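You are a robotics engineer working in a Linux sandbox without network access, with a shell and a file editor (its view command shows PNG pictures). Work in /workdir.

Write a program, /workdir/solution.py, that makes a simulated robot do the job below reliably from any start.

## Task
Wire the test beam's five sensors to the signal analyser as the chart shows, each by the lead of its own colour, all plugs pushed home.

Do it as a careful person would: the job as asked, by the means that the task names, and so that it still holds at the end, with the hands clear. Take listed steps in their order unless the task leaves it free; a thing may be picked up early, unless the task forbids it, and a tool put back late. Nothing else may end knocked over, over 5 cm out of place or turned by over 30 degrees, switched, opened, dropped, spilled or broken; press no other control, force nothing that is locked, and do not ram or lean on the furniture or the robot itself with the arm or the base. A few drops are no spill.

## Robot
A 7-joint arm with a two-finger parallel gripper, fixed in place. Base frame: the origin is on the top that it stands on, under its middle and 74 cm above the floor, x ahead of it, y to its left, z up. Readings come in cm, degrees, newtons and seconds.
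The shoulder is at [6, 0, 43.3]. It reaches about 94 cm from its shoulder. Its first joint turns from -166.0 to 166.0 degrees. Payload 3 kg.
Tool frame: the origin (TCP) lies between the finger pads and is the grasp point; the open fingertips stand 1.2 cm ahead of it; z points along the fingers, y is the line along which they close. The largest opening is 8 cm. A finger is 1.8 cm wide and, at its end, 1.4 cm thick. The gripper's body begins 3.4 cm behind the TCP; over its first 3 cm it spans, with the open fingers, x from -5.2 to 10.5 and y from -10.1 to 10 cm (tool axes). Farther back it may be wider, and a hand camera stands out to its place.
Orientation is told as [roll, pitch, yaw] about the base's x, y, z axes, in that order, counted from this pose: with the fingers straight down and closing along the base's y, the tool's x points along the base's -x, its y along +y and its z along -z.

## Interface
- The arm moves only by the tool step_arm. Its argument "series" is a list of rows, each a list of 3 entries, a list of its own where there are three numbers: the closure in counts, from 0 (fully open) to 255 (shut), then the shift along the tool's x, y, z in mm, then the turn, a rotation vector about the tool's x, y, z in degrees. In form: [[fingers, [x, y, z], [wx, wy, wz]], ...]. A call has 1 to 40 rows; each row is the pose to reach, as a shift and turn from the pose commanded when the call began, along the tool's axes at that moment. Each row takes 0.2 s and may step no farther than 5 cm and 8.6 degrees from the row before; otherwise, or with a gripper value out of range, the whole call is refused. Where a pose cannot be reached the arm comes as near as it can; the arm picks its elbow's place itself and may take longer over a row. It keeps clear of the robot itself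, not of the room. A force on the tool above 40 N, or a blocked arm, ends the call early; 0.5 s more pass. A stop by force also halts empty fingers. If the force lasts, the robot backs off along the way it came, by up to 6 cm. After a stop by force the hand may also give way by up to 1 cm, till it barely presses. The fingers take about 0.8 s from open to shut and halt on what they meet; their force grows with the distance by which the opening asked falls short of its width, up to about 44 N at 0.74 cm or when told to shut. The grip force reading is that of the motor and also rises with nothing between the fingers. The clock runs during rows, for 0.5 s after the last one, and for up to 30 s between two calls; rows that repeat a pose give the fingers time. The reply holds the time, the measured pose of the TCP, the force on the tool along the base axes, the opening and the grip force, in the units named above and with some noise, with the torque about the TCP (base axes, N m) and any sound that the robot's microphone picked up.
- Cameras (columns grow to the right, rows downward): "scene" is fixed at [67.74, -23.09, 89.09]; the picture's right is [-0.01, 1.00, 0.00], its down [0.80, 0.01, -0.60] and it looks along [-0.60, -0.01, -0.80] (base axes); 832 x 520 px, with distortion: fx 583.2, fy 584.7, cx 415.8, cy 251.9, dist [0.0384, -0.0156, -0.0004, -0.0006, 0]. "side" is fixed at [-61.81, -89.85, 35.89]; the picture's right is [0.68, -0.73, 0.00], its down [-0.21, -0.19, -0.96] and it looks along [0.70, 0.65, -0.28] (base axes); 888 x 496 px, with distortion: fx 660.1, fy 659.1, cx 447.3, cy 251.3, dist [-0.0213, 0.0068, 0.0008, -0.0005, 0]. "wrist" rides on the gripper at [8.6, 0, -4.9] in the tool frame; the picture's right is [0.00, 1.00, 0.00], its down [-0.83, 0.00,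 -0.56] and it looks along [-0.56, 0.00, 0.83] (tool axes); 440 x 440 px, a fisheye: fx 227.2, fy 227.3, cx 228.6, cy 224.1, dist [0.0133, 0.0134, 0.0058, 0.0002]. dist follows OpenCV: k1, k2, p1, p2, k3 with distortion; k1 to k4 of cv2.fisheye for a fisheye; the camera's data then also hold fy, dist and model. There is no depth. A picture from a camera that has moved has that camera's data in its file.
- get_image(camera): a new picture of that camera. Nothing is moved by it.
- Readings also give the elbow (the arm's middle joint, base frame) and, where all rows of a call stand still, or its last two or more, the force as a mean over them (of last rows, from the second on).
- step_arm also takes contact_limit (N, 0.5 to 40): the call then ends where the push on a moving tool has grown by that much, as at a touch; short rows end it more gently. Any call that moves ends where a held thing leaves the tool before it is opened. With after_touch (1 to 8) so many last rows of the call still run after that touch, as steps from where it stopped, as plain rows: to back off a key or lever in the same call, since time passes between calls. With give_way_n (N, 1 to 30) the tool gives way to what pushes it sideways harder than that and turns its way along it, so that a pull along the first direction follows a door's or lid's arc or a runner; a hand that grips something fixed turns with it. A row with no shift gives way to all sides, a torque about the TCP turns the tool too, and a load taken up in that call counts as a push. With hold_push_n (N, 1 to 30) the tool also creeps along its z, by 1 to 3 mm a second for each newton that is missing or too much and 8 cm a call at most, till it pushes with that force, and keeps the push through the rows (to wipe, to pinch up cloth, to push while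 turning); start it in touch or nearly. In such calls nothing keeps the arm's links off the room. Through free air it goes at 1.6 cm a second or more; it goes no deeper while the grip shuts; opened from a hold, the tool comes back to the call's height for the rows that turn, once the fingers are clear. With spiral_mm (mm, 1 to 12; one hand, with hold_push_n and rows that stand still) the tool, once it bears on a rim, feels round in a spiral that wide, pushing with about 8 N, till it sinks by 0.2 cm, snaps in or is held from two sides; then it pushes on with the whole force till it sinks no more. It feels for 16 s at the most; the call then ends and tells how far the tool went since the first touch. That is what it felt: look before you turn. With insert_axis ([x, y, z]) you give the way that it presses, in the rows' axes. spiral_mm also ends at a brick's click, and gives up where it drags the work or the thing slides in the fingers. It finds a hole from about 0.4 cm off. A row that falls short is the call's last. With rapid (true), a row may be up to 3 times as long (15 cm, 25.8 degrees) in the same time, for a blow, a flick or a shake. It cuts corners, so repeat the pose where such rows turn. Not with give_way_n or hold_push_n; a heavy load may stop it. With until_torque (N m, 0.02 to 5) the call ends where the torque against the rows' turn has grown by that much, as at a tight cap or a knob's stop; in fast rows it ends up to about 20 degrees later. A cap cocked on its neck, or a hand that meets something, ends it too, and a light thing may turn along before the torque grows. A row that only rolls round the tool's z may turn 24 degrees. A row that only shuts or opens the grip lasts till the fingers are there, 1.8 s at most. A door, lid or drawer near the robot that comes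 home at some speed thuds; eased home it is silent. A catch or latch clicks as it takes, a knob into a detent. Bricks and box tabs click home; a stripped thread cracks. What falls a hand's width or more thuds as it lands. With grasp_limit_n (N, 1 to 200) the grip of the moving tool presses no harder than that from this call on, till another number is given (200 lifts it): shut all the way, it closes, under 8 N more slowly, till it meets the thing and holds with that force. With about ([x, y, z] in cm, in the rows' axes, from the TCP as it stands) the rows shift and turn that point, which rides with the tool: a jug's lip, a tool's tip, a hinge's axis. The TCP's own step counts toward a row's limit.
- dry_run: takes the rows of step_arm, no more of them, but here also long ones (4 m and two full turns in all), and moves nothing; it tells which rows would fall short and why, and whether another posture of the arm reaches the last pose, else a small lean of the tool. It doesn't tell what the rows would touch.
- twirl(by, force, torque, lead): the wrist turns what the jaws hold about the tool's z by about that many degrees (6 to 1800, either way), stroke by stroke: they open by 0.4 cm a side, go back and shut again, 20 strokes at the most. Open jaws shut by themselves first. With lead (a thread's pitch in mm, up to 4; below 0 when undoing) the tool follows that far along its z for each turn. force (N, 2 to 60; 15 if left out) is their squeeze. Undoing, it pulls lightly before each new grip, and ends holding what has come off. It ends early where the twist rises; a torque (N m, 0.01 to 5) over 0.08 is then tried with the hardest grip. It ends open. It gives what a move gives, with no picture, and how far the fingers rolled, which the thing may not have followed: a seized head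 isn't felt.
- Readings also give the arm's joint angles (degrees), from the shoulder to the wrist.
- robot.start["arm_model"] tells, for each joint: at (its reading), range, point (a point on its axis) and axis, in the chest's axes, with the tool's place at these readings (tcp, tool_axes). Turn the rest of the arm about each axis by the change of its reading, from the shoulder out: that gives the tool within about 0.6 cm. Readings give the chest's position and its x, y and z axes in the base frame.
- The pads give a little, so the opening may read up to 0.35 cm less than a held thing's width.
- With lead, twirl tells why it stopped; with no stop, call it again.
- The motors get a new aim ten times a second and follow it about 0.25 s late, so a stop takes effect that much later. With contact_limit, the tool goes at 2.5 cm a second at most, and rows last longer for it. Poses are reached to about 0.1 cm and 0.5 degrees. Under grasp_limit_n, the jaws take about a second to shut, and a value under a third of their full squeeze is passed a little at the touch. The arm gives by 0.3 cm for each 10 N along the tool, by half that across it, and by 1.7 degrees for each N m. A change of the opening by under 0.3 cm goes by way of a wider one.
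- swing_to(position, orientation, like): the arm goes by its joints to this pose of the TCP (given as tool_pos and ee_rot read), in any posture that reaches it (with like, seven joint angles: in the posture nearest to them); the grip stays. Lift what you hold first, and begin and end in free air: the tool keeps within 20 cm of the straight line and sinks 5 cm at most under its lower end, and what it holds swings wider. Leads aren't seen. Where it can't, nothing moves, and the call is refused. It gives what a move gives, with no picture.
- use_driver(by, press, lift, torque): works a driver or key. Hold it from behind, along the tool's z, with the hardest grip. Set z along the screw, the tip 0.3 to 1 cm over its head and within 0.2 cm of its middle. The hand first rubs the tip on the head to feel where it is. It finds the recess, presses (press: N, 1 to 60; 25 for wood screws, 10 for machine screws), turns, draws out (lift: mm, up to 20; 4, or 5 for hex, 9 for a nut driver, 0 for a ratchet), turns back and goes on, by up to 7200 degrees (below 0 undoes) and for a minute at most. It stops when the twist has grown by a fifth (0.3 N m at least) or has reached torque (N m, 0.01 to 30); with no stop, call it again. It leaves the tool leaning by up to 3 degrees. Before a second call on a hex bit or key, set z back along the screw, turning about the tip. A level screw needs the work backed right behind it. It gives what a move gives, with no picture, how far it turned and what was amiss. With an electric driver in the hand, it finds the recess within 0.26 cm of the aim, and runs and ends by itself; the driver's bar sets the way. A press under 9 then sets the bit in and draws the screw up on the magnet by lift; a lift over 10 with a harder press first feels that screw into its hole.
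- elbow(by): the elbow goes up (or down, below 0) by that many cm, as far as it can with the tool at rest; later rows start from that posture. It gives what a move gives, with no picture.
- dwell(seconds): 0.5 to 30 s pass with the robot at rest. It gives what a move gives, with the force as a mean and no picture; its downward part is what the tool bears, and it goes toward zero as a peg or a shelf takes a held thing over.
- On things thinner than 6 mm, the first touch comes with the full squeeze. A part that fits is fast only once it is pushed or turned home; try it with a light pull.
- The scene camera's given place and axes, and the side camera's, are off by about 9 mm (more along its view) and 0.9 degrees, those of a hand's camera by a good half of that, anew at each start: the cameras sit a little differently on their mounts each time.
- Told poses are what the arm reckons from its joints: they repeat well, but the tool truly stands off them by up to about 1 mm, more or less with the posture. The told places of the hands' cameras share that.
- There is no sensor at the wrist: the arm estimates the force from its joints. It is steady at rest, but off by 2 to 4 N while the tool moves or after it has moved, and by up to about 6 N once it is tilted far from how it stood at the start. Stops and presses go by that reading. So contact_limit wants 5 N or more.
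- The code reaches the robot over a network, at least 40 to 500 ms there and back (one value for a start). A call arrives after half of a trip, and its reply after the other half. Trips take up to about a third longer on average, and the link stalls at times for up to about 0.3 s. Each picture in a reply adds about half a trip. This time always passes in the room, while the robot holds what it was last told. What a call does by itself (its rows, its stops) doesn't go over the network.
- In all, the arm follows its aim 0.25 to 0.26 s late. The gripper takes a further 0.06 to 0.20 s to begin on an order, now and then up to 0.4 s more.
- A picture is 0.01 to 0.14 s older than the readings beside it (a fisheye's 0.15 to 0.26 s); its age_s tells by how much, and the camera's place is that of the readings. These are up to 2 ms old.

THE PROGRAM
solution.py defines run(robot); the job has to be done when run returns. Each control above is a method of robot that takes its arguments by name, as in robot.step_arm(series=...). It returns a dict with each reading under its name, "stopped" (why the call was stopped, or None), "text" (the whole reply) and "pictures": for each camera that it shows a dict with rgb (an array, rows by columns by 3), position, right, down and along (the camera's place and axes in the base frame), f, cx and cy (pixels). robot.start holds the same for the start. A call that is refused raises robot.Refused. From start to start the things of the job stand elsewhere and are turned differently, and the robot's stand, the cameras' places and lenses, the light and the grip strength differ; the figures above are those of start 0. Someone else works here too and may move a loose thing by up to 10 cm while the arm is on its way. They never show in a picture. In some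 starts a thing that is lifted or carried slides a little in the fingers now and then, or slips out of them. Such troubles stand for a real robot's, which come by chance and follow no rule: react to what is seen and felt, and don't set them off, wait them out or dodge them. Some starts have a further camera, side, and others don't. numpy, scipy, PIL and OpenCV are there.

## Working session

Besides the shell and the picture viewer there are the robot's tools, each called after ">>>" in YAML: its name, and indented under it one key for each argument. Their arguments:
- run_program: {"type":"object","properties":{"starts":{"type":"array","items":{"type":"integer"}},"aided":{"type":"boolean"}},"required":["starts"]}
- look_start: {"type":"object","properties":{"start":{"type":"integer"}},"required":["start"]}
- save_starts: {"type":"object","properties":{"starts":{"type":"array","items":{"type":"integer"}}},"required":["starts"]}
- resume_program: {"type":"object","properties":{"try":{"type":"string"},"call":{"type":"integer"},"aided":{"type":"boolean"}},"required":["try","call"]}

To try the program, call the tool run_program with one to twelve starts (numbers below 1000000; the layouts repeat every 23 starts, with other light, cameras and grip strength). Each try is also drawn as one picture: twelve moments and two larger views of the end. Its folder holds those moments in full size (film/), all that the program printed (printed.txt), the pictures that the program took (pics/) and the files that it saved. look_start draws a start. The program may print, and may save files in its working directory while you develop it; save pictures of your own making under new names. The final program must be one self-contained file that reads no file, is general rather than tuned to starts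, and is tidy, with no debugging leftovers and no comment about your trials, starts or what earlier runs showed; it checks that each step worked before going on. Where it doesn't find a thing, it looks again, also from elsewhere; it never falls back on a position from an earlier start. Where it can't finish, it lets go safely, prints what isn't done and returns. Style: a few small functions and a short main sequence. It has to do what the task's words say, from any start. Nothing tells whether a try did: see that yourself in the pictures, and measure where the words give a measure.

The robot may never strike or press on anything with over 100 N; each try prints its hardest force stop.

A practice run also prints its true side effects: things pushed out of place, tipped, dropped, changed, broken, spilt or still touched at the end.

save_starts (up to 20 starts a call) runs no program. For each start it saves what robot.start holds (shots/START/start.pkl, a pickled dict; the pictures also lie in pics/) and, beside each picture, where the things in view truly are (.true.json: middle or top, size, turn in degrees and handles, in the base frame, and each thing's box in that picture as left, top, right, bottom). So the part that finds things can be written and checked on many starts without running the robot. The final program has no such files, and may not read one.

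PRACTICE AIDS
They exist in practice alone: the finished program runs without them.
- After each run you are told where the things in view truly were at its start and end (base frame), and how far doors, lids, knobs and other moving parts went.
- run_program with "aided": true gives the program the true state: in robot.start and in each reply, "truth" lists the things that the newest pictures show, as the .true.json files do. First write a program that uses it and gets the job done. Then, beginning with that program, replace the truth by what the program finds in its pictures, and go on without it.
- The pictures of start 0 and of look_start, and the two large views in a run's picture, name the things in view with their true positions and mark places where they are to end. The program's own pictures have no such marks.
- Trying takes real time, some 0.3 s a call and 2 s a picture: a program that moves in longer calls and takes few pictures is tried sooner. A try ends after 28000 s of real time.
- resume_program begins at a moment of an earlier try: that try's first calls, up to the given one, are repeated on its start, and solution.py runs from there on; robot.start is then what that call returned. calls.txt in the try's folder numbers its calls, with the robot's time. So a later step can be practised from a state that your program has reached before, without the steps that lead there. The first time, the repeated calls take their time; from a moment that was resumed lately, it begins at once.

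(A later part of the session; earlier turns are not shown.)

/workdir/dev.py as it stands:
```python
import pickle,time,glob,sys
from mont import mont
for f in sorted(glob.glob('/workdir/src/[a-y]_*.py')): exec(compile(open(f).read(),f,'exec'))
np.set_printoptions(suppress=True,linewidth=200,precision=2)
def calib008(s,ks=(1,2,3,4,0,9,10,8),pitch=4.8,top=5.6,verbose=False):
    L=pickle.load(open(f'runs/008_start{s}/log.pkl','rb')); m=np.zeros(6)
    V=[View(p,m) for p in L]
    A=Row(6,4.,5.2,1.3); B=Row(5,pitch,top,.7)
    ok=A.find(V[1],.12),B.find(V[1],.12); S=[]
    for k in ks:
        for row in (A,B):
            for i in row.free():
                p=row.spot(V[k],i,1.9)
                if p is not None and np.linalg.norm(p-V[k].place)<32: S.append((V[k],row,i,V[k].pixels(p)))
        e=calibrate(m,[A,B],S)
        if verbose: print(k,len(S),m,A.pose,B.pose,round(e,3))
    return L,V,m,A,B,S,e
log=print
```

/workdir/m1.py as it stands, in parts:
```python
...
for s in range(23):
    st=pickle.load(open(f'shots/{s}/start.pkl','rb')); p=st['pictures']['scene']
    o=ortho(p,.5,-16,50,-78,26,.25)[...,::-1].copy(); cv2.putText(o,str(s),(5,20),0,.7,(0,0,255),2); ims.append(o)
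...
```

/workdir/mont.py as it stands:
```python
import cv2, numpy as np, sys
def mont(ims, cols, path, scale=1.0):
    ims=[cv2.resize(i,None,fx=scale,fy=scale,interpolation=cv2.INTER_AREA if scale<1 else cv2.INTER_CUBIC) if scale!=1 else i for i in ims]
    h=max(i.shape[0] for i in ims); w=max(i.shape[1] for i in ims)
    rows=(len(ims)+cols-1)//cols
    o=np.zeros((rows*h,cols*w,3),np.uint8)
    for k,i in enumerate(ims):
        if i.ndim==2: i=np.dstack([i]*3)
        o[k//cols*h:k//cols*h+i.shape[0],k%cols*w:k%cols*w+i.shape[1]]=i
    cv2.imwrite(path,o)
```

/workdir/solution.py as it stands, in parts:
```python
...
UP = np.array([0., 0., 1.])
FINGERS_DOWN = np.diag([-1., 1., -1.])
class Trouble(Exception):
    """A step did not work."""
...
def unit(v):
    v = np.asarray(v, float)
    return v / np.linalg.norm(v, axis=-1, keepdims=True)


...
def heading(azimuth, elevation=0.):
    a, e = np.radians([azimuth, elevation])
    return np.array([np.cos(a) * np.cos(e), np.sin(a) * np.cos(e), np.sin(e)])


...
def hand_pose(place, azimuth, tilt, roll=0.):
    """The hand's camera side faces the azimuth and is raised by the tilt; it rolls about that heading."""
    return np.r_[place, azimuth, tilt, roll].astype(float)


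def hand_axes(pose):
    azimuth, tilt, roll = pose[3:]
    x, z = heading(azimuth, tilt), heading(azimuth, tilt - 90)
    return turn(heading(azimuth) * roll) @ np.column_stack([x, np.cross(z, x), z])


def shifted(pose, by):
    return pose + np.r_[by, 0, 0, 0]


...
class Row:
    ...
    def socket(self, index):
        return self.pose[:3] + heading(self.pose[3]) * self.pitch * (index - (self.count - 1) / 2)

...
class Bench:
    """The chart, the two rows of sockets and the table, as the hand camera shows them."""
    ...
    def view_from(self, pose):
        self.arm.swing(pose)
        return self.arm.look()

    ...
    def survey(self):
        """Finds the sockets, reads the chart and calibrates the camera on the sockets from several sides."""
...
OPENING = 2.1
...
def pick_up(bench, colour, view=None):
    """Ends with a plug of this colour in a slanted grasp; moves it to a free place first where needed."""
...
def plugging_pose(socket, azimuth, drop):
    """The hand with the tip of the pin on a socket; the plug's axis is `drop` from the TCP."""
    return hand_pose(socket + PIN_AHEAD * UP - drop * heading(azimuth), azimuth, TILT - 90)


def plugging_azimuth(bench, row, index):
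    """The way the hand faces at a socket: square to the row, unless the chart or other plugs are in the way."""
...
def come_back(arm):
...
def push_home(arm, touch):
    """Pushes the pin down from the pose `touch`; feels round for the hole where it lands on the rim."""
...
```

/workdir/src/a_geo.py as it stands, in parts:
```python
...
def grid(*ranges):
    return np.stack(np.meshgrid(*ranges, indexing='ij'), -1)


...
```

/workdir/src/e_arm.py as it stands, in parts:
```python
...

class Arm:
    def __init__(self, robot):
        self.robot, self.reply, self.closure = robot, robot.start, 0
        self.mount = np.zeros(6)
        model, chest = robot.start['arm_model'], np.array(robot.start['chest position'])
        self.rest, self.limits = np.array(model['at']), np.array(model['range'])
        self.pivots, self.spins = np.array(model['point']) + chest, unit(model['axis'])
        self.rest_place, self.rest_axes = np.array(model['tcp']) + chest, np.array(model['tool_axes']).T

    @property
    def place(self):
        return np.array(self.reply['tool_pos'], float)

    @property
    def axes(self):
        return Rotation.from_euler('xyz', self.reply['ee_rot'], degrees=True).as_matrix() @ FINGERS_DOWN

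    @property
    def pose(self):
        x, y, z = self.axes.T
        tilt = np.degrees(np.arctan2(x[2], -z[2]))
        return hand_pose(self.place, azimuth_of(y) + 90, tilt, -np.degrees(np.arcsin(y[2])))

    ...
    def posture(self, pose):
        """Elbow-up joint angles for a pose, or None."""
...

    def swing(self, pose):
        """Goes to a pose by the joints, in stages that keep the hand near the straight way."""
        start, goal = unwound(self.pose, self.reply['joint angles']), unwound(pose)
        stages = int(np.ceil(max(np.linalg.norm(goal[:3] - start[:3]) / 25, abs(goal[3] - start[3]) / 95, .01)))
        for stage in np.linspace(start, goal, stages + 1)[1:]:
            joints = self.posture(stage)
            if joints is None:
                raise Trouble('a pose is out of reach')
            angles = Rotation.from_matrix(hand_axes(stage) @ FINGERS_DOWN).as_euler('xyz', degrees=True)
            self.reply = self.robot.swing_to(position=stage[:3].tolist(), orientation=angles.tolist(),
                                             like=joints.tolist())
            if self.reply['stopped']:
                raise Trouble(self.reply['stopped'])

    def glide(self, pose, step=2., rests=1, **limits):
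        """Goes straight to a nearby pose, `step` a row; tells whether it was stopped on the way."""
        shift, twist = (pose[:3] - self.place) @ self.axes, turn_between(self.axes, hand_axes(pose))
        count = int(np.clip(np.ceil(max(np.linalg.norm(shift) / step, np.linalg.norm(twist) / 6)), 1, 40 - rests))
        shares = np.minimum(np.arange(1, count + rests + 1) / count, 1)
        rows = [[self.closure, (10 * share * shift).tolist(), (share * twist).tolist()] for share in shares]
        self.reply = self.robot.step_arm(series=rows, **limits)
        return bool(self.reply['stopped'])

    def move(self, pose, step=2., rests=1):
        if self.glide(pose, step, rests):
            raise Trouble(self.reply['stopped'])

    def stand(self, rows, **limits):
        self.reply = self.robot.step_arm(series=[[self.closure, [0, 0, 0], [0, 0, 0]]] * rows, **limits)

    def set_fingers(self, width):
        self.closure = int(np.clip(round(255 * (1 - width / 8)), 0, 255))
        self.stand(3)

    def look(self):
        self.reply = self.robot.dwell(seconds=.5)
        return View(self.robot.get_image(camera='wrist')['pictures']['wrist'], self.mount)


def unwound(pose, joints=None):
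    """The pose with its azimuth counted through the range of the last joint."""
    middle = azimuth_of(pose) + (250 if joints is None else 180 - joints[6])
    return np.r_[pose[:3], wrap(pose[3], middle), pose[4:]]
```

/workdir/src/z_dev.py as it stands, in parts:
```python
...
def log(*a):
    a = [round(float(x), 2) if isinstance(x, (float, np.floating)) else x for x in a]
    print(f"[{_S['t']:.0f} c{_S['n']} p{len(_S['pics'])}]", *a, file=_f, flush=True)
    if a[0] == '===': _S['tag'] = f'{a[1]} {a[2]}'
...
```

```bash
cd /workdir; cat > d10.py <<'E'
from dev import *
ims=[]
for s in (3,7,9,15,17,18,20,21):
    d=pickle.load(open(f'shots/{s}/start.pkl','rb')); p=d['pictures']['scene']
    P=grid(np.arange(-13,30,.08),np.arange(-75,-44,.08) if s!=17 else np.arange(-45,-14,.08),[.3])[:,:,0]
    A=np.column_stack([p['right'],p['down'],p['along']]); l=(P-np.array(p['position']))@A
    uv=cv2.projectPoints(l.reshape(-1,3),np.zeros(3),np.zeros(3),np.array([[p['f'],0,p['cx']],[0,p['fy'],p['cy']],[0,0,1.]]),np.array(p['dist'],float))[0].reshape(*P.shape[:2],2).astype(np.float32)
    i=cv2.remap(p['rgb'],uv,None,cv2.INTER_CUBIC)[...,::-1].copy(); cv2.putText(i,str(s),(5,20),0,.7,(0,0,255),2); ims.append(i)
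mont(ims,4,'v/a.png')
E
python3 d10.py
```

```text
(no output)
```

View /workdir/v/a.png

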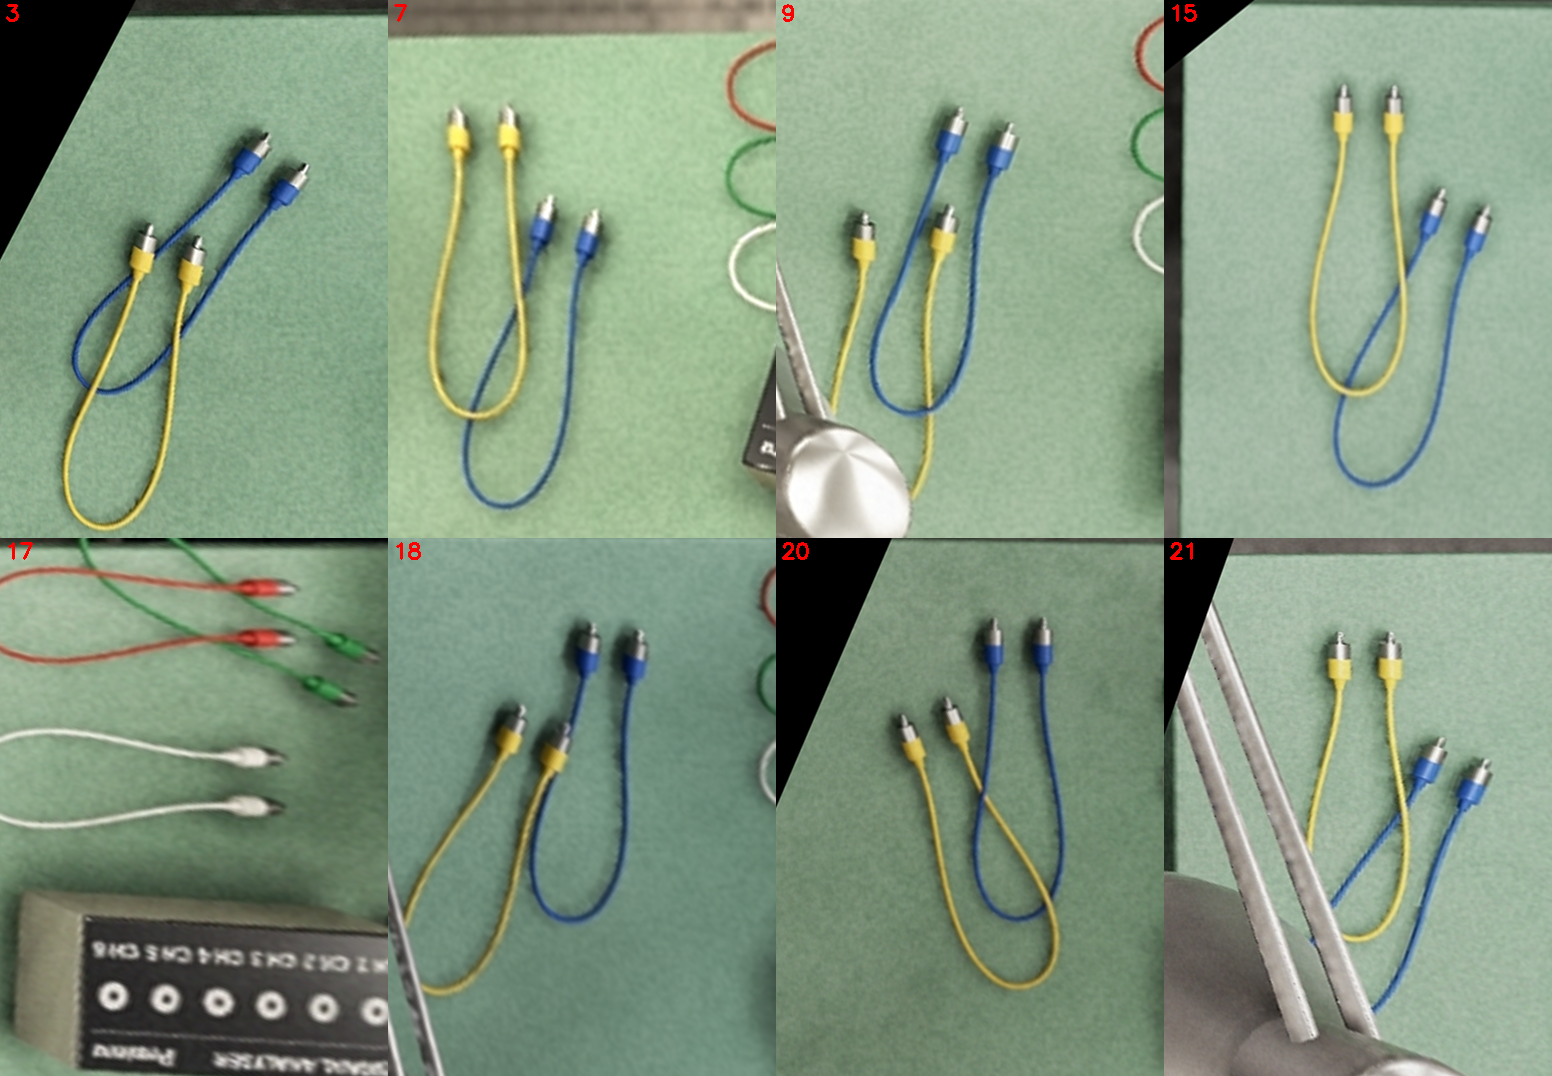

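```bash
cd /workdir; python3 - <<'E'
import re
s=open('src/e_arm.py').read()
a=s.index('    def swing(self, pose):'); b=s.index('    def glide(')
s=s[:a]+'''    def swing(self, pose):
        """Goes to a pose by the joints, in stages on a way round the arm's own base."""
        start, goal = unwound(self.pose, self.joints), unwound(pose)
        stages = int(np.ceil(max(np.linalg.norm(goal[:3] - start[:3]) / 25, abs(goal[3] - start[3]) / 95, .01)))
        reaches = np.linspace(*(np.linalg.norm(end[:2] - SHOULDER) for end in (start, goal)), stages + 1)
        for stage, reach in zip(np.linspace(start, goal, stages + 1)[1:], reaches[1:]):
            stage[:2] = SHOULDER + reach * unit(stage[:2] - SHOULDER)
            self.swing_once(stage)

    def swing_once(self, pose):
        angles = Rotation.from_matrix(hand_axes(pose) @ FINGERS_DOWN).as_euler('xyz', degrees=True)
        for joints in (self.posture(pose), self.joints):
            if joints is None:
                continue
            try:
                self.reply = self.robot.swing_to(position=pose[:3].tolist(), orientation=angles.tolist(),
                                                 like=joints.tolist())
            except self.robot.Refused as why:
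                log('refused', why, pose)
                continue
            if self.reply['stopped']:
                raise Trouble(self.reply['stopped'])
            return
        raise Trouble('a pose is out of reach')

'''+s[b:]
s=s.replace('''    @property
    def width(self):''','''    @property
    def joints(self):
        return np.array(self.reply['joint angles'], float)

    @property
    def width(self):''')
s=s.replace("class Arm:","SHOULDER = np.array([6., 0.])\n\n\nclass Arm:")
open('src/e_arm.py','w').write(s)
E
mkdir -p exp; cat > exp/e1.py <<'E'


def snap(arm, tag):
    _S['tag'] = tag
    for cam in ('scene', 'side'):
        if cam in arm.robot.start['pictures']:
            r = arm.robot.get_image(camera=cam)
            if cam == 'scene': T = r.get('truth') or []
    log(tag, arm.pose, [(t['centre'], t.get('yaw'), t.get('tilt'), t.get('top_z')) for t in T if t['name'].startswith('green')])


def seat(bench, row, index, drop, azimuth):
    arm = bench.arm
    ok = push_home(arm, plugging_pose(row.socket(index), azimuth, drop))
    arm.set_fingers(OPENING + .5)
    arm.move(shifted(arm.pose, 4.5 * UP + 2.8 * heading(azimuth)))
    arm.move(shifted(arm.pose, 4 * UP))
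    row.filled[index] = 'green'


def run(robot):
    V = VARIANT[tuple(robot.start['tool_pos'])]
    arm = Arm(robot)
    bench = Bench(arm)
    view = bench.survey()
    ends = [(bench.analyser, 0), (bench.beam, 2)][::-1 if V % 2 else 1]
    drop = pick_up(bench, 'green', view)
    p = arm.pose
    arm.move(hand_pose([p[0] + 2, p[1] - 10, 25], p[3], 35), 2)
    snap(arm, 'half')
    arm.move(hand_pose([4, -36, 53], p[3], 20), 2)
    snap(arm, 'up')
    S = np.array([1., -32, 0]) if V % 2 else np.array([1., -44, 0])
    arm.swing(hand_pose(S + [4, 0, 52], 200, 0))
    arm.swing(hand_pose(S + [5, -3, 50], 285, -30))
    arm.swing(hand_pose(S + [8, 0, 47], 350, -45))
    snap(arm, 'turned')
    arm.stand(8)
    snap(arm, 'still')
    arm.move(hand_pose(S + [9, 0, 39], 350, -45), 1.2)
    snap(arm, 'touch')
    arm.move(hand_pose(S + [17, 4, 28], 355, -45), 1.5)
    snap(arm, 'lay')
    row, index = ends[0]
    az = plugging_azimuth(bench, row, index)
    if V % 2:
        arm.swing(hand_pose([22, -15, 22], 355, -45))
    arm.swing(shifted(plugging_pose(row.socket(index), az, drop), 8.5 * UP - 1.5 * heading(az)))
    snap(arm, 'above')
    seat(bench, row, index, drop, az)
    come_back(arm)
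    snap(arm, 'first')
    drop = pick_up(bench, 'green')
    row, index = ends[1]
    az = plugging_azimuth(bench, row, index)
    p = arm.pose
    arm.swing(hand_pose([p[0] + 3, p[1] + 2, 15], p[3], 10))
    arm.swing(hand_pose([12, -34, 14], 295, -20))
    snap(arm, 'turn2')
    way = {0: [([22, -28, 12], 340), ([24.5, -12, 11], 350)], 1: [([20, -26, 13], 340)],
           2: [([28, -34, 17], 320), ([30, -22, 20], 335), ([30, -8, 18], 345)], 3: [([29, -34, 16], 310), ([28, -25, 13], 325)]}[V]
    for place, a in way:
        arm.swing(hand_pose(place, a, -45))
        snap(arm, 'way')
    arm.swing(shifted(plugging_pose(row.socket(index), az, drop), 2.5 * UP))
    snap(arm, 'above2')
    seat(bench, row, index, drop, az)
    come_back(arm)
    snap(arm, 'done')
    bench.view_from(hand_pose([26, -12, 28], 175, 30))
    arm.swing(hand_pose([10, -45, 30], 180, 0))
E
cat > exp.sh <<'E'
# usage: sh exp.sh file start:variant ...
f=$1; shift
python3 - "$@" > exp/_v.py <<'P'
import sys,pickle
print('\nVARIANT =',{tuple(pickle.load(open(f'shots/{a.split(":")[0]}/start.pkl','rb'))['tool_pos']):int(a.split(':')[1]) for a in sys.argv[1:]})
P
cat src/[a-y]_*.py exp/_v.py $f src/z_dev.py > solution.py; python -c "import ast;ast.parse(open('solution.py').read())"; cat exp/_v.py
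E
python3 - <<'E'
import pickle
for s in range(40):
    d=pickle.load(open(f'/workdir/shots/{s}/start.pkl','rb')); print(s,[round(x) for x in d['pictures']['scene']['position']],[round(x) for x in d['pictures']['side']['position']] if 'side' in d['pictures'] else '',[round(x) for x in d['tool_pos']],end=' | ')
E
```

```text
0 [68, -23, 89] [-62, -90, 36] [-20, -51, 31] | 1 [-16, -103, 70] [-40, -187, 50] [33, -38, 29] | 2 [66, -33, 94] [6, -123, 37] [15, -46, 31] | 3 [-26, -107, 66] [-53, -179, 77] [-18, -44, 26] | 4 [-70, -121, 131] [-11, -111, 36] [24, -41, 28] | 5 [-68, -136, 128] [-19, -111, 54] [20, -44, 26] | 6 [-47, -142, 126] [-35, -101, 53] [26, -39, 36] | 7 [62, -16, 100] [-40, -159, 40] [1, -48, 27] | 8 [47, -65, 89] [-23, -108, 48] [-6, -48, 31] | 9 [-25, -136, 96] [-100, -207, 107] [-21, -51, 32] | 10 [-23, -128, 80] [77, 12, 53] [-6, -48, 28] | 11 [-59, -94, 67] [71, -99, 56] [18, -49, 33] | 12 [71, -1, 83] [-85, -109, 59] [-18, -37, 30] | 13 [-35, -86, 84] [21, -119, 33] [30, -30, 34] | 14 [-98, -126, 103] [53, -99, 45] [15, -53, 36] | 15 [-33, -76, 99] [-79, -122, 68] [20, -47, 27] | 16 [-61, -123, 82] [51, -106, 53] [-15, -42, 28] | 17 [-26, -141, 95] [-60, -190, 65] [36, -32, 30] | 18 [-50, -128, 86] [-19, -120, 34] [26, -38, 29] | 19 [62, -53, 81] [-24, -104, 55] [-5, -43, 26] | 20 [-14, -97, 84] [-18, -156, 40] [23, -43, 32] | 21 [-14, -114, 67] [58, -109, 44] [2, -45, 28] | 22 [76, -13, 73] [16, -115, 34] [18, -44, 29] | 23 [-31, -66, 96] [-58, -90, 47] [37, -32, 35] | 24 [75, -21, 80] [-26, -111, 48] [8, -40, 29] | 25 [93, -16, 117] [-19, -156, 41] [4, -41, 34] | 26 [-21, -100, 79] [-66, -132, 57] [23, -38, 35] | 27 [-15, -76, 90] [-41, -136, 53] [-16, -36, 29] | 28 [82, -15, 122] [-35, -110, 40] [14, -37, 30] | 29 [-48, -87, 63] [78, -125, 39] [10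, -47, 27] | 30 [-52, -99, 70] [-90, -229, 78] [16, -52, 30] | 31 [5, -96, 76] [74, -80, 40] [-7, -44, 28] | 32 [-48, -158, 124] [-44, -150, 54] [-9, -52, 30] | 33 [-10, -85, 83] [-14, -146, 40] [40, -32, 28] | 34 [-44, -100, 75] [8, -132, 36] [33, -35, 32] | 35 [-51, -77, 74] [17, -118, 34] [-20, -32, 29] | 36 [-56, -82, 69] [37, -109, 55] [6, -41, 26] | 37 [-30, -89, 75] [-82, -155, 77] [-21, -40, 33] | 38 [-51, -70, 91] [-57, -142, 57] [11, -50, 37] | 39 [-42, -126, 94] [-83, -169, 63] [37, -29, 30] | 
```

```bash
cd /workdir; sh exp.sh exp/e1.py 0:0 2:1 12:2 19:3
```

```text
VARIANT = {(-19.64, -51.32, 30.75): 0, (14.91, -46.22, 30.52): 1, (-17.53, -37.35, 30.05): 2, (-4.85, -43.0, 25.94): 3}
```

>>> run_program:
  starts: [0,2,12,19]
  aided: true

```text
start 0: the program ran to its end; ended at 121 s after 82 calls; force stops 1, the hardest at 52 N; side effects: hk analyser is still touched; picture: runs/010_start0/film.png
truly, at the start (base frame, cm): red lead middle [-7.1, -31.8, 0.3]; red plug middle [-8.8, -18.9, 0.7], turned 180.0 degrees; red plug middle [-4.8, -18.9, 0.7], turned 0.0 degrees; yellow lead middle [9.3, -60.9, 0.3]; yellow plug middle [-3.6, -62.9, 0.7], turned -90.0 degrees; yellow plug middle [-3.6, -58.9, 0.7], turned 90.0 degrees; green lead middle [0.0, -31.9, 0.3]; green plug middle [-2.0, -18.9, 0.7], turned 180.0 degrees; green plug middle [1.9, -18.9, 0.7], turned 0.0 degrees; blue lead middle [11.5, -51.8, 0.3]; blue plug middle [-1.1, -55.0, 0.7], turned -85.0 degrees; blue plug middle [-1.5, -51.0, 0.7], turned 96.0 degrees; white lead middle [7.1, -33.2, 0.3]; white plug middle [5.0, -20.2, 0.7], turned 180.0 degrees; white plug middle [8.9, -20.3, 0.7], turned 0.0 degrees
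truly, at the end (base frame, cm): red lead middle [-7.1, -31.8, 0.3]; red plug middle [-8.8, -18.9, 0.7], turned 180.0 degrees; red plug middle [-4.8, -18.9, 0.7], turned 0.0 degrees; yellow lead middle [9.3, -60.9, 0.3]; yellow plug middle [-3.6, -62.9, 0.7], turned -90.0 degrees; yellow plug middle [-3.6, -58.9, 0.7], turned 90.0 degrees; green lead middle [18.7, -28.4, 5.9]; green plug middle [5.9, -41.0, 1.2], turned 127.0 degrees; green plug middle [22.9, -16.3, 6.5], turned -174.0 degrees; blue lead middle [11.7, -53.0, 0.3]; blue plug middle [-1.1, -55.0, 0.7], turned -87.0 degrees; blue plug middle [-1.2, -51.2, 0.7], turned 90.0 degrees; white lead middle [7.4, -33.0, 0.3]; white plug middle [4.9, -19.9, 0.7], turned 172.0 degrees; white plug middle [8.9, -20.3, 0.7], turned 2.0 degrees; signal analyser middle [23.2, -26.3, 2.6], turned -89.0 degrees

start 2: the program ran to its end; ended at 151 s after 93 calls; force stops 0; side effects: hk green lead b is still touched; hk green lead is still touched; picture: runs/010_start2/film.png
truly, at the start (base frame, cm): red lead middle [-7.2, -32.1, 0.3]; red plug middle [-8.9, -19.2, 0.7], turned 180.0 degrees; red plug middle [-4.9, -19.2, 0.7], turned 0.0 degrees; yellow lead middle [15.2, -61.5, 0.3]; yellow plug middle [2.2, -63.1, 0.7], turned -92.0 degrees; yellow plug middle [2.4, -59.1, 0.7], turned 88.0 degrees; green lead middle [0.0, -31.9, 0.3]; green plug middle [-2.0, -18.9, 0.7], turned 180.0 degrees; green plug middle [1.9, -18.9, 0.7], turned 0.0 degrees; blue lead middle [11.9, -52.9, 0.3]; blue plug middle [-0.9, -55.0, 0.7], turned -89.0 degrees; blue plug middle [-1.0, -51.1, 0.7], turned 91.0 degrees; white lead middle [7.1, -31.8, 0.3]; white plug middle [4.8, -18.9, 0.7], turned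 180.0 degrees; white plug middle [8.8, -18.9, 0.7], turned 0.0 degrees; signal analyser middle [22.7, -25.5, 2.6], turned -89.0 degrees
truly, at the end (base frame, cm): red lead middle [-7.2, -32.1, 0.3]; red plug middle [-8.9, -19.2, 0.7], turned 180.0 degrees; red plug middle [-5.0, -19.2, 0.7], turned 1.0 degrees; yellow lead middle [15.2, -61.5, 0.3]; yellow plug middle [2.2, -63.1, 0.7], turned -92.0 degrees; yellow plug middle [2.4, -59.1, 0.7], turned 88.0 degrees; green lead middle [13.1, -11.8, 9.1]; green plug middle [22.5, 3.4, 6.9], turned 169.0 degrees; green plug middle [10.6, -33.8, 6.5], turned 150.0 degrees; blue lead middle [11.9, -53.0, 0.3]; blue plug middle [-0.9, -55.0, 0.7], turned -89.0 degrees; blue plug middle [-1.0, -51.2, 0.7], turned 84.0 degrees; white lead middle [7.0, -31.9, 0.3]; white plug middle [4.9, -19.0, 0.7], turned -1.0 degrees; white plug middle [8.8, -19.0, 0.7], turned 179.0 degrees; signal analyser middle [22.7, -25.5, 2.6], turned -89.0 degrees

start 12: the program ran to its end; ended at 128 s after 82 calls; force stops 1, the hardest at 73 N; side effects: none; picture: runs/010_start12/film.png
truly, at the start (base frame, cm): red lead middle [-7.1, -31.8, 0.3]; red plug middle [-8.8, -18.9, 0.7], turned 180.0 degrees; red plug middle [-4.8, -18.9, 0.7], turned 0.0 degrees; yellow lead middle [9.3, -60.9, 0.3]; yellow plug middle [-3.6, -62.9, 0.7], turned -90.0 degrees; yellow plug middle [-3.6, -58.9, 0.7], turned 90.0 degrees; green lead middle [0.0, -31.9, 0.3]; green plug middle [-2.0, -18.9, 0.7], turned 180.0 degrees; green plug middle [1.9, -18.9, 0.7], turned 0.0 degrees; blue lead middle [11.5, -51.8, 0.3]; blue plug middle [-1.0, -55.1, 0.7], turned -84.0 degrees; blue plug middle [-1.5, -51.2, 0.7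], turned 96.0 degrees; white lead middle [7.1, -31.8, 0.3]; white plug middle [4.8, -18.9, 0.7], turned 180.0 degrees; white plug middle [8.8, -18.9, 0.7], turned 0.0 degrees
truly, at the end (base frame, cm): red lead middle [-7.1, -31.8, 0.3]; red plug middle [-8.8, -18.9, 0.7], turned 180.0 degrees; red plug middle [-4.9, -18.9, 0.7], turned 1.0 degrees; yellow lead middle [9.3, -60.9, 0.3]; yellow plug middle [-3.6, -62.9, 0.7], turned -90.0 degrees; yellow plug middle [-3.6, -58.9, 0.7], turned 90.0 degrees; green lead middle [12.3, -24.5, 3.4]; green plug middle [23.0, -15.3, 6.5], turned 163.0 degrees; green plug middle [2.4, -44.0, 0.7], turned -26.0 degrees; blue lead middle [11.6, -52.5, 0.3]; blue plug middle [-1.0, -55.1, 0.7], turned -85.0 degrees; blue plug middle [-1.1, -53.6, 0.7], turned 102.0 degrees; white lead middle [7.4, -31.8, 0.3]; white plug middle [4.9, -19.0, 0.7], turned 175.0 degrees; white plug middle [8.8, -18.9, 0.7], turned 3.0 degrees; signal analyser middle [22.3, -25.3, 2.6], turned -94.0 degrees

start 19: the program ran to its end; ended at 128 s after 85 calls; force stops 0; side effects: none; picture: runs/010_start19/film.png
truly, at the start (base frame, cm): red lead middle [-7.1, -31.8, 0.3]; red plug middle [-8.8, -18.9, 0.7], turned 180.0 degrees; red plug middle [-4.8, -18.9, 0.7], turned 0.0 degrees; yellow lead middle [9.3, -61.0, 0.3]; yellow plug middle [-3.6, -62.9, 0.7], turned -90.0 degrees; yellow plug middle [-3.6, -58.9, 0.7], turned 90.0 degrees; green lead middle [0.1, -31.9, 0.3]; green plug middle [-2.0, -18.9, 0.7], turned 180.0 degrees; green plug middle [2.0, -18.9, 0.7], turned 0.0 degrees; blue lead middle [10.0, -53.5, 0.3]; blue plug middle [-2.9, -55.4, 0.7], turned -91.0 degrees; blue plug middle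 [-2.8, -51.4, 0.7], turned 89.0 degrees; white lead middle [7.2, -33.8, 0.3]; white plug middle [5.0, -20.9, 0.7], turned -180.0 degrees; white plug middle [8.9, -20.8, 0.7], turned 1.0 degrees; signal analyser middle [22.3, -25.2, 2.6], turned -93.0 degrees
truly, at the end (base frame, cm): red lead middle [-7.1, -31.8, 0.3]; red plug middle [-8.8, -18.9, 0.7], turned 180.0 degrees; red plug middle [-4.8, -18.9, 0.7], turned 0.0 degrees; yellow lead middle [9.3, -61.1, 0.3]; yellow plug middle [-3.6, -62.9, 0.7], turned -90.0 degrees; yellow plug middle [-3.6, -58.9, 0.7], turned 151.0 degrees; green lead middle [15.6, -9.7, 3.2]; green plug middle [8.7, -30.6, 0.7], turned 170.0 degrees; green plug middle [22.5, 3.4, 6.9], turned 177.0 degrees; blue lead middle [10.1, -53.7, 0.3]; blue plug middle [-2.9, -55.4, 0.7], turned -93.0 degrees; blue plug middle [-2.7, -51.6, 0.7], turned 95.0 degrees; white lead middle [7.2, -33.7, 0.3]; white plug middle [5.0, -20.9, 0.7], turned 15.0 degrees; white plug middle [8.9, -20.8, 0.7], turned 121.0 degrees; signal analyser middle [22.3, -25.2, 2.6], turned -93.0 degrees
```

```bash
cd /workdir; for s in 0 2 12 19; do echo "--- $s"; grep -v -E "plugs|chart|survey|^  " runs/010_start$s/log.txt | cut -c1-250; done; cat > v3.py <<'E'
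# montage of fixed-camera pictures, cropped round the work area
import pickle,sys,cv2,numpy as np
from mont import mont
def crop(p,lo=(-12,-62,0),hi=(36,16,float(sys.argv[5]) if len(sys.argv)>5 else 30)):
    import itertools
    P=np.array(list(itertools.product(*zip(lo,hi))),float); A=np.column_stack([p['right'],p['down'],p['along']]); l=(P-p['position'])@A
    uv=l[:,:2]/l[:,2:]*p['f']+[p['cx'],p['cy']]; a=np.maximum(uv.min(0),0).astype(int); b=uv.max(0).astype(int)
    i=p['rgb'][a[1]:b[1],a[0]:b[0],::-1]; k=500/i.shape[1]; i=cv2.resize(i,None,fx=k,fy=k,interpolation=cv2.INTER_AREA)
    cv2.putText(i,p['tag'],(5,20),0,.6,(0,255,255),2); return i
L=[p for p in pickle.load(open(sys.argv[1]+'/log.pkl','rb')) if p['cam']==sys.argv[2]]
a,b=(int(sys.argv[3]),int(sys.argv[4])) if len(sys.argv)>3 else (0,99)
mont([crop(p) for p in L[a:b]],3,'v/b.png')
E
python3 v3.py runs/010_start2 side 0 12 55
```

```text
--- 0
[41 c28 p7] options [(1.0987161874771096, (0, 45, 0), array([ -2.13, -18.42,  93.  ])), (0.4485154414176913, (0, 45, 0), array([  1.8 , -18.45,  92.25]))]
[48 c33 p8] close [  1.92 -18.77  90.  ] 0.92 [-0.15 -0.   -0.  ] 0.07
[56 c37 p8] gripped -0.01 1.26
[61 c41 p10] half [  3.89 -33.16  24.98  90.    35.3   -0.  ] [([2.2, -35.6, 9.0], None, None, 24.4), ([-2.9, -19.0, 0.7], 9.0, 90, None), ([3.8, -32.6, 24.0], -61.0, 81, None)]
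[65 c44 p12] up [  3.98 -35.96  53.03  90.03  19.7   -0.19] [([6.9, -46.4, 34.4], None, None, 53.1), ([9.6, -54.1, 11.6], 89.0, 18, None), ([3.9, -35.6, 51.9], -78.0, 65, None)]
[77 c50 p14] turned [  8.99 -44.01  46.96 -10.23 -44.9   -0.07] [([4.2, -41.0, 30.3], None, None, 49.9), ([2.5, -36.5, 6.7], -23.0, 7, None), ([8.1, -43.9, 46.2], 174.0, 1, None)]
[79 c53 p16] still [  8.96 -44.01  46.98 -10.23 -44.8   -0.07] [([4.5, -41.5, 30.2], None, None, 49.9), ([3.1, -37.7, 6.4], -22.0, 6, None), ([8.1, -43.9, 46.2], 174.0, 1, None)]
[82 c56 p18] touch [  9.98 -43.9   39.02  -9.8  -44.9    0.  ] [([4.2, -46.8, 23.6], None, None, 42.0), ([4.5, -42.3, 1.7], -1.0, 44, None), ([9.1, -43.8, 38.3], 174.0, 1, None)]
[85 c59 p20] lay [ 18.   -40.03  27.97  -5.11 -45.2    0.21] [([16.1, -44.5, 14.4], None, None, 30.9), ([4.8, -43.2, 0.7], 65.0, 90, None), ([17.1, -40.0, 27.2], 179.0, 1, None)]
[85 c59 p20] azimuth 0 1.5
[85 c60 p20] refused it found no way there; nothing moved [ 20.52 -28.93  22.43 358.23 -45.1    0.11]
[91 c64 p22] above [ 22.28 -16.24  16.86   1.83 -45.     0.07] [([17.8, -27.3, 9.4], None, None, 19.9), ([5.9, -41.0, 1.2], 127.0, 74, None), ([21.4, -16.3, 16.1], -174.0, 1, None)]
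[99 c67 p22] pushed [ 0.08 -0.03 -1.12] [1.8, 3.1, 2.8] True
[108 c75 p24] first [ 13.96 -37.07  21.   -70.07 -19.9   -0.09] [([18.6, -28.4, 5.9], None, None, 10.4), ([5.9, -41.0, 1.2], 127.0, 74, None), ([22.9, -16.3, 6.5], -174.0, 1, None)]
[114 c79 p25] options [(4.4452070045471155, (-10, 45, 0), array([  5.72, -41.07, 237.75]))]
[121 c82 p25] NOTE swing_to the force on the tool passed its limit at 52 N (the readings are from after the stop); the commanded pose is now the measured one []
[121 c82 p25] CRASH Traceback (most recent call last):
<run_path>.Trouble: the force on the tool passed its limit at 52 N (the readings are from after the stop); the commanded pose is now the measured one

[121 c82 p25] real 209.24
--- 2
[49 c32 p9] options [(0.9191369962692233, (0, 45, 0), array([  1.77, -18.57,  91.5 ])), (0.486545488834379, (0, 45, 0), array([ -2.18, -18.57,  93.75]))]
[57 c37 p10] close [ -2.08 -18.95  90.  ] 0.93 [0.25 0.   0.  ] 0.05
[66 c41 p10] gripped -0.02 1.23
[71 c45 p12] half [ -0.05 -33.18  24.97  89.73  34.9    0.33] [([0.5, -35.8, 9.0], None, None, 24.3), ([0.0, -32.4, 23.9], -135.0, 80, None), ([3.1, -18.9, 0.7], 180.0, 90, None)]
[76 c48 p14] up [  3.85 -36.01  53.    90.23  20.1   -0.47] [([3.7, -45.3, 33.7], None, None, 53.0), ([3.9, -35.6, 51.8], -111.0, 65, None), ([4.8, -51.3, 10.3], 98.0, 12, None)]
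[87 c54 p16] turned [  8.99 -31.99  47.   -10.2  -44.8   -0.  ] [([5.4, -30.2, 30.0], None, None, 49.7), ([8.2, -31.8, 46.1], 159.0, 1, None), ([4.6, -29.9, 5.8], -6.0, 4, None)]
[90 c57 p18] still [  8.98 -31.99  46.99 -10.2  -44.7    0.  ] [([5.9, -32.1, 29.8], None, None, 49.8), ([8.2, -31.8, 46.1], 159.0, 1, None), ([5.8, -34.3, 5.8], 0.0, 4, None)]
[94 c60 p20] touch [  9.95 -32.04  39.    -9.73 -45.3   -0.07] [([4.0, -30.6, 23.2], None, None, 41.8), ([9.1, -31.8, 38.1], 159.0, 1, None), ([5.4, -29.2, 1.5], -17.0, 52, None)]
[97 c63 p22] lay [ 18.06 -27.96  28.03  -5.23 -44.8   -0.07] [([5.6, -22.9, 17.8], None, None, 30.9), ([17.2, -27.8, 27.1], 164.0, 1, None), ([4.6, -27.2, 1.3], 67.0, 60, None)]
[97 c63 p22] azimuth 0 1.5
[103 c67 p24] above [ 21.88   3.28  17.29  -0.1  -45.     0.  ] [([14.4, -12.7, 10.8], None, None, 20.2), ([20.9, 3.3, 16.4], 169.0, 1, None), ([9.8, -34.1, 1.3], 50.0, 61, None)]
[112 c70 p24] pushed [ 0.09  0.09 -1.03] [-1.0, 2.8, 2.0] True
[123 c79 p26] first [ 13.96 -37.02  21.   -70.   -20.2    0.  ] [([13.9, -12.3, 7.5], None, None, 10.8), ([22.5, 3.4, 6.9], 169.0, 0, None), ([10.6, -33.8, 1.0], 144.0, 82, None)]
[130 c83 p27] options [(7.5308237465843515, (0, 0, 10), array([ 10.52, -33.92, 251.25]))]
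[140 c88 p28] close [ 10.77 -33.42 250.5 ] 0.87 [ 0. -0. -0.] 0.0
[149 c92 p28] gripped 0.05 1.26
[151 c93 p28] CRASH Traceback (most recent call last):
<run_path>.Trouble: there is no free place on the table

[151 c93 p28] real 291.93
--- 12
[42 c28 p7] options [(1.2254534339904757, (0, 45, 0), array([  1.82, -18.42,  92.25])), (1.0761528491973855, (0, 45, 0), array([ -2.13, -18.4 ,  94.5 ]))]
[49 c33 p8] close [ -1.98 -18.75  90.75] 0.88 [0.3 0.  0. ] 0.17
[58 c37 p8] gripped -0.02 1.29
[63 c41 p10] half [  0.08 -33.11  24.98  90.58  35.2   -0.16] [([0.9, -35.9, 9.1], None, None, 24.4), ([0.1, -32.6, 24.0], -142.0, 80, None), ([2.5, -18.9, 0.7], 178.0, 90, None)]
[68 c44 p12] up [  4.01 -35.91  53.01  90.7   19.9   -0.  ] [([4.0, -45.0, 33.7], None, None, 53.1), ([4.0, -35.6, 51.9], -117.0, 65, None), ([5.5, -50.2, 10.2], 104.0, 10, None)]
[80 c50 p14] turned [  9.04 -44.02  47.05  -9.9  -44.9   -0.  ] [([5.3, -41.3, 30.2], None, None, 50.0), ([8.1, -43.9, 46.3], 157.0, 2, None), ([4.4, -40.0, 6.2], -5.0, 6, None)]
[82 c53 p16] still [  9.03 -44.02  47.03 -10.07 -44.9    0.07] [([5.8, -41.9, 30.1], None, None, 50.0), ([8.1, -43.9, 46.3], 157.0, 2, None), ([5.5, -41.2, 6.0], -3.0, 5, None)]
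[85 c56 p18] touch [  9.95 -43.96  38.95 -10.07 -44.9    0.07] [([7.5, -47.0, 22.8], None, None, 41.9), ([9.1, -43.8, 38.2], 157.0, 2, None), ([4.7, -52.2, 1.6], 52.0, 50, None)]
[89 c59 p20] lay [ 17.95 -40.    27.96  -4.9  -45.1    0.  ] [([11.1, -39.6, 14.8], None, None, 31.0), ([17.0, -39.9, 27.2], 162.0, 1, None), ([0.9, -51.1, 1.3], -36.0, 60, None)]
[89 c59 p20] azimuth 0 1.5
[89 c60 p20] refused it found no way there; nothing moved [ 20.59 -28.51  22.45 355.53 -45.05   0.  ]
[95 c64 p22] above [ 22.31 -15.22  16.97  -4.   -45.2   -0.  ] [([12.5, -26.8, 8.6], None, None, 20.0), ([21.4, -15.2, 16.3], 163.0, 1, None), ([4.8, -46.9, 1.3], -6.0, 61, None)]
[104 c67 p22] pushed [ 0.07 -0.01 -1.2 ] [0.0, 0.7, 0.3] True
[113 c75 p24] first [ 13.95 -37.    21.04 -70.13 -19.9    0.09] [([12.1, -24.5, 3.3], None, None, 10.4), ([23.0, -15.3, 6.5], 163.0, 1, None), ([2.3, -44.0, 0.7], -24.0, 90, None)]
[120 c79 p25] options [(2.108749999999997, (-20, 45, 0), array([  2.17, -44.07, 245.25]))]
[127 c82 p25] NOTE swing_to the force on the tool passed its limit at 73 N (the readings are from after the stop); the commanded pose is now the measured one []
[127 c82 p25] CRASH Traceback (most recent call last):
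<run_path>.Trouble: the force on the tool passed its limit at 73 N (the readings are from after the stop); the commanded pose is now the measured one

[127 c82 p25] real 219.85
--- 19
[48 c32 p9] options [(1.0777735948562601, (0, 45, 0), array([ -2.  , -18.42,  92.25])), (0.3689468812942477, (0, 45, 0), array([  1.9 , -18.37,  91.5 ]))]
[55 c37 p10] close [  1.92 -18.75  90.  ] 0.92 [-0.05 -0.   -0.  ] 0.03
[64 c41 p10] gripped -0.01 1.3
[69 c45 p12] half [  4.03 -33.14  25.06  89.92  35.2    0.16] [([2.6, -35.7, 9.1], None, None, 24.6), ([-2.2, -19.1, 0.7], 10.0, 90, None), ([4.0, -32.6, 24.2], -103.0, 81, None)]
[73 c48 p14] up [  3.91 -35.77  52.97  89.9   19.7    0.  ] [([3.8, -41.4, 33.1], None, None, 53.2), ([2.5, -42.4, 9.0], 89.0, 1, None), ([3.9, -35.4, 52.0], -95.0, 66, None)]
[84 c54 p16] turned [  9.05 -32.03  46.98  -9.77 -44.8    0.07] [([5.6, -30.8, 30.1], None, None, 49.9), ([5.4, -28.9, 6.0], -15.0, 1, None), ([8.3, -31.9, 46.3], 167.0, 2, None)]
[87 c57 p18] still [  9.04 -32.03  46.99  -9.87 -44.8    0.07] [([5.9, -33.2, 30.1], None, None, 50.0), ([5.9, -34.4, 6.0], -9.0, 7, None), ([8.3, -31.9, 46.3], 167.0, 2, None)]
[90 c60 p20] touch [  9.88 -31.98  38.97  -9.94 -45.     0.14] [([4.3, -32.1, 23.1], None, None, 42.0), ([5.4, -35.1, 1.4], 3.0, 55, None), ([9.1, -31.9, 38.3], 167.0, 1, None)]
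[94 c63 p22] lay [ 17.99 -28.05  27.94  -5.27 -45.2    0.07] [([8.9, -26.6, 15.4], None, None, 31.0), ([5.0, -35.4, 0.7], -32.0, 90, None), ([17.2, -28.0, 27.3], 172.0, 1, None)]
[94 c63 p22] azimuth 0 1.5
[99 c67 p24] above [ 21.84   3.46  17.36  -0.03 -44.8   -0.07] [([15.5, -10.5, 8.4], None, None, 20.4), ([8.8, -30.8, 0.7], 170.0, 90, None), ([21.1, 3.4, 16.6], 177.0, 2, None)]
[108 c70 p24] pushed [-0.06 -0.04 -1.2 ] [0.2, 1.1, 0.7] True
[119 c79 p26] first [ 13.96 -37.05  21.02 -70.2  -20.2   -0.  ] [([15.6, -9.7, 3.2], None, None, 10.8), ([8.7, -30.6, 0.7], 170.0, 90, None), ([22.5, 3.4, 6.9], 177.0, 1, None)]
[126 c83 p27] options [(8.270429935455319, (0, 0, 10), array([  8.67, -30.5 , 261.75]))]
[128 c85 p27] refused it found no way there; nothing moved [  8.61 -29.83  18.   261.75   0.    10.  ]
[128 c85 p27] CRASH Traceback (most recent call last):
<run_path>.Trouble: a pose is out of reach

[128 c85 p27] real 216.06
```

View /workdir/v/b.png

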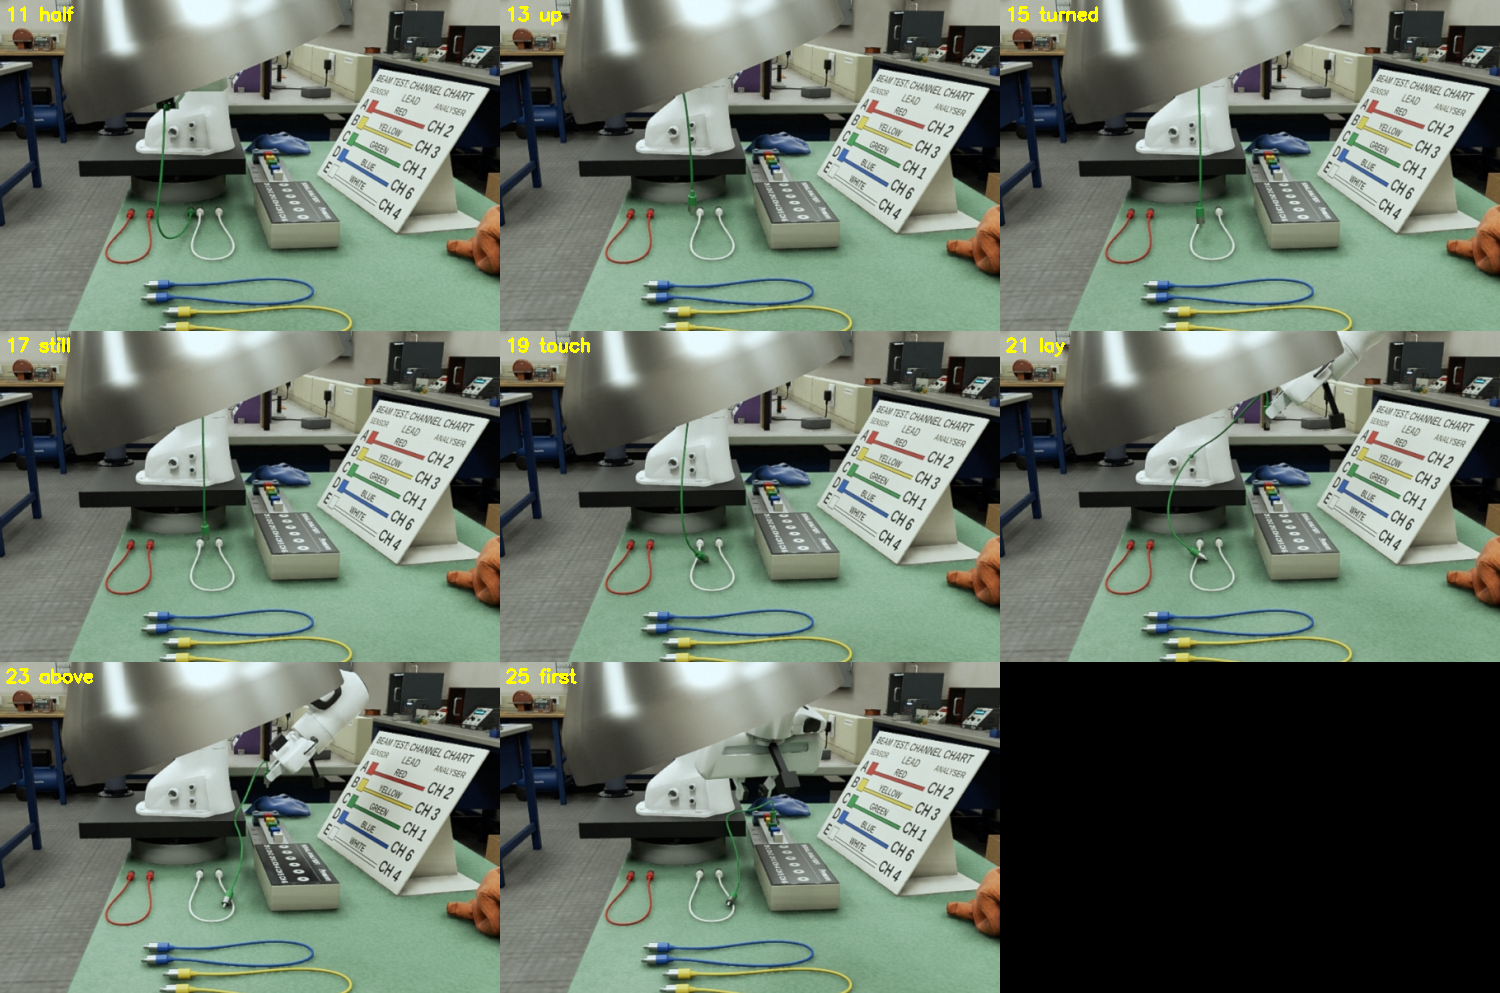

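```bash
cd /workdir; tail -n 5 runs/010_start0/moves.txt | cut -c1-170; tail -n 5 runs/010_start12/moves.txt | cut -c1-170; sed -n '/^60 /,/^63 /p' runs/010_start12/moves.txt | cut -c1-170; python3 - <<'E'
import cv2,glob
from mont import mont
mont([cv2.imread(sorted(glob.glob(f'runs/010_start{s}/film/*'))[-1]) for s in (0,12)],2,'v/a.png')
E
```

```text
77 swing_to  113.1 [13.98, -41.04, 21.98] [0.0, 20.1, 0.1] [-2.2, 1.5, -0.1] 2.56 [-58, 6, -16, 148, -31, 36, -48]  
78 dwell {'seconds': 0.5} 114.2 [14.0, -41.01, 22.0] [0.0, 20.1, 0.1] [-1.8, 1.1, -0.2] 2.56 [-58, 6, -16, 148, -31, 36, -48]  
80 step_arm  116.2 [14.0, -41.01, 22.0] [0.0, 20.1, 0.1] [-1.7, 0.8, -0.2] 2.56 [-58, 6, -16, 148, -31, 36, -48]  
81 swing_to  118.9 [8.6, -37.77, 18.01] [0.0, 45.1, 47.6] [-3.0, 2.0, -0.2] 2.56 [-61, 8, -16, 158, -110, 36, -19]  
82 swing_to  120.8 [10.38, -24.78, 5.48] [19.0, 24.3, 48.6] [0.0, 0.5, 0.3] 2.56 [-35, 36, -32, 157, -81, 11, -26] the force on the tool passed its limit at 52 N (the rea
77 swing_to  118.6 [13.94, -40.99, 22.01] [0.1, 19.7, 0.0] [0.9, -0.5, -1.7] 2.59 [-60, 5, -14, 148, -31, 36, -48]  
78 dwell {'seconds': 0.5} 119.8 [13.95, -40.99, 22.0] [-0.1, 20.2, -0.1] [1.0, -0.8, -1.9] 2.59 [-60, 5, -14, 148, -32, 36, -47]  
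80 step_arm  122.1 [13.95, -40.99, 22.0] [-0.1, 20.2, -0.1] [0.8, -0.7, -2.0] 2.99 [-60, 5, -14, 148, -32, 36, -47]  
81 swing_to  125.0 [5.05, -40.83, 17.99] [-0.2, 44.9, 45.3] [-0.1, -0.5, 0.1] 2.99 [-63, 11, -21, 153, -114, 33, -19]  
82 swing_to  127.1 [8.05, -28.7, 4.85] [15.2, 23.2, 43.0] [-10.8, 26.0, 104.7] 2.99 [-30, 45, -44, 153, -77, -3, -29] the force on the tool passed its limit at 73 N (the 
```

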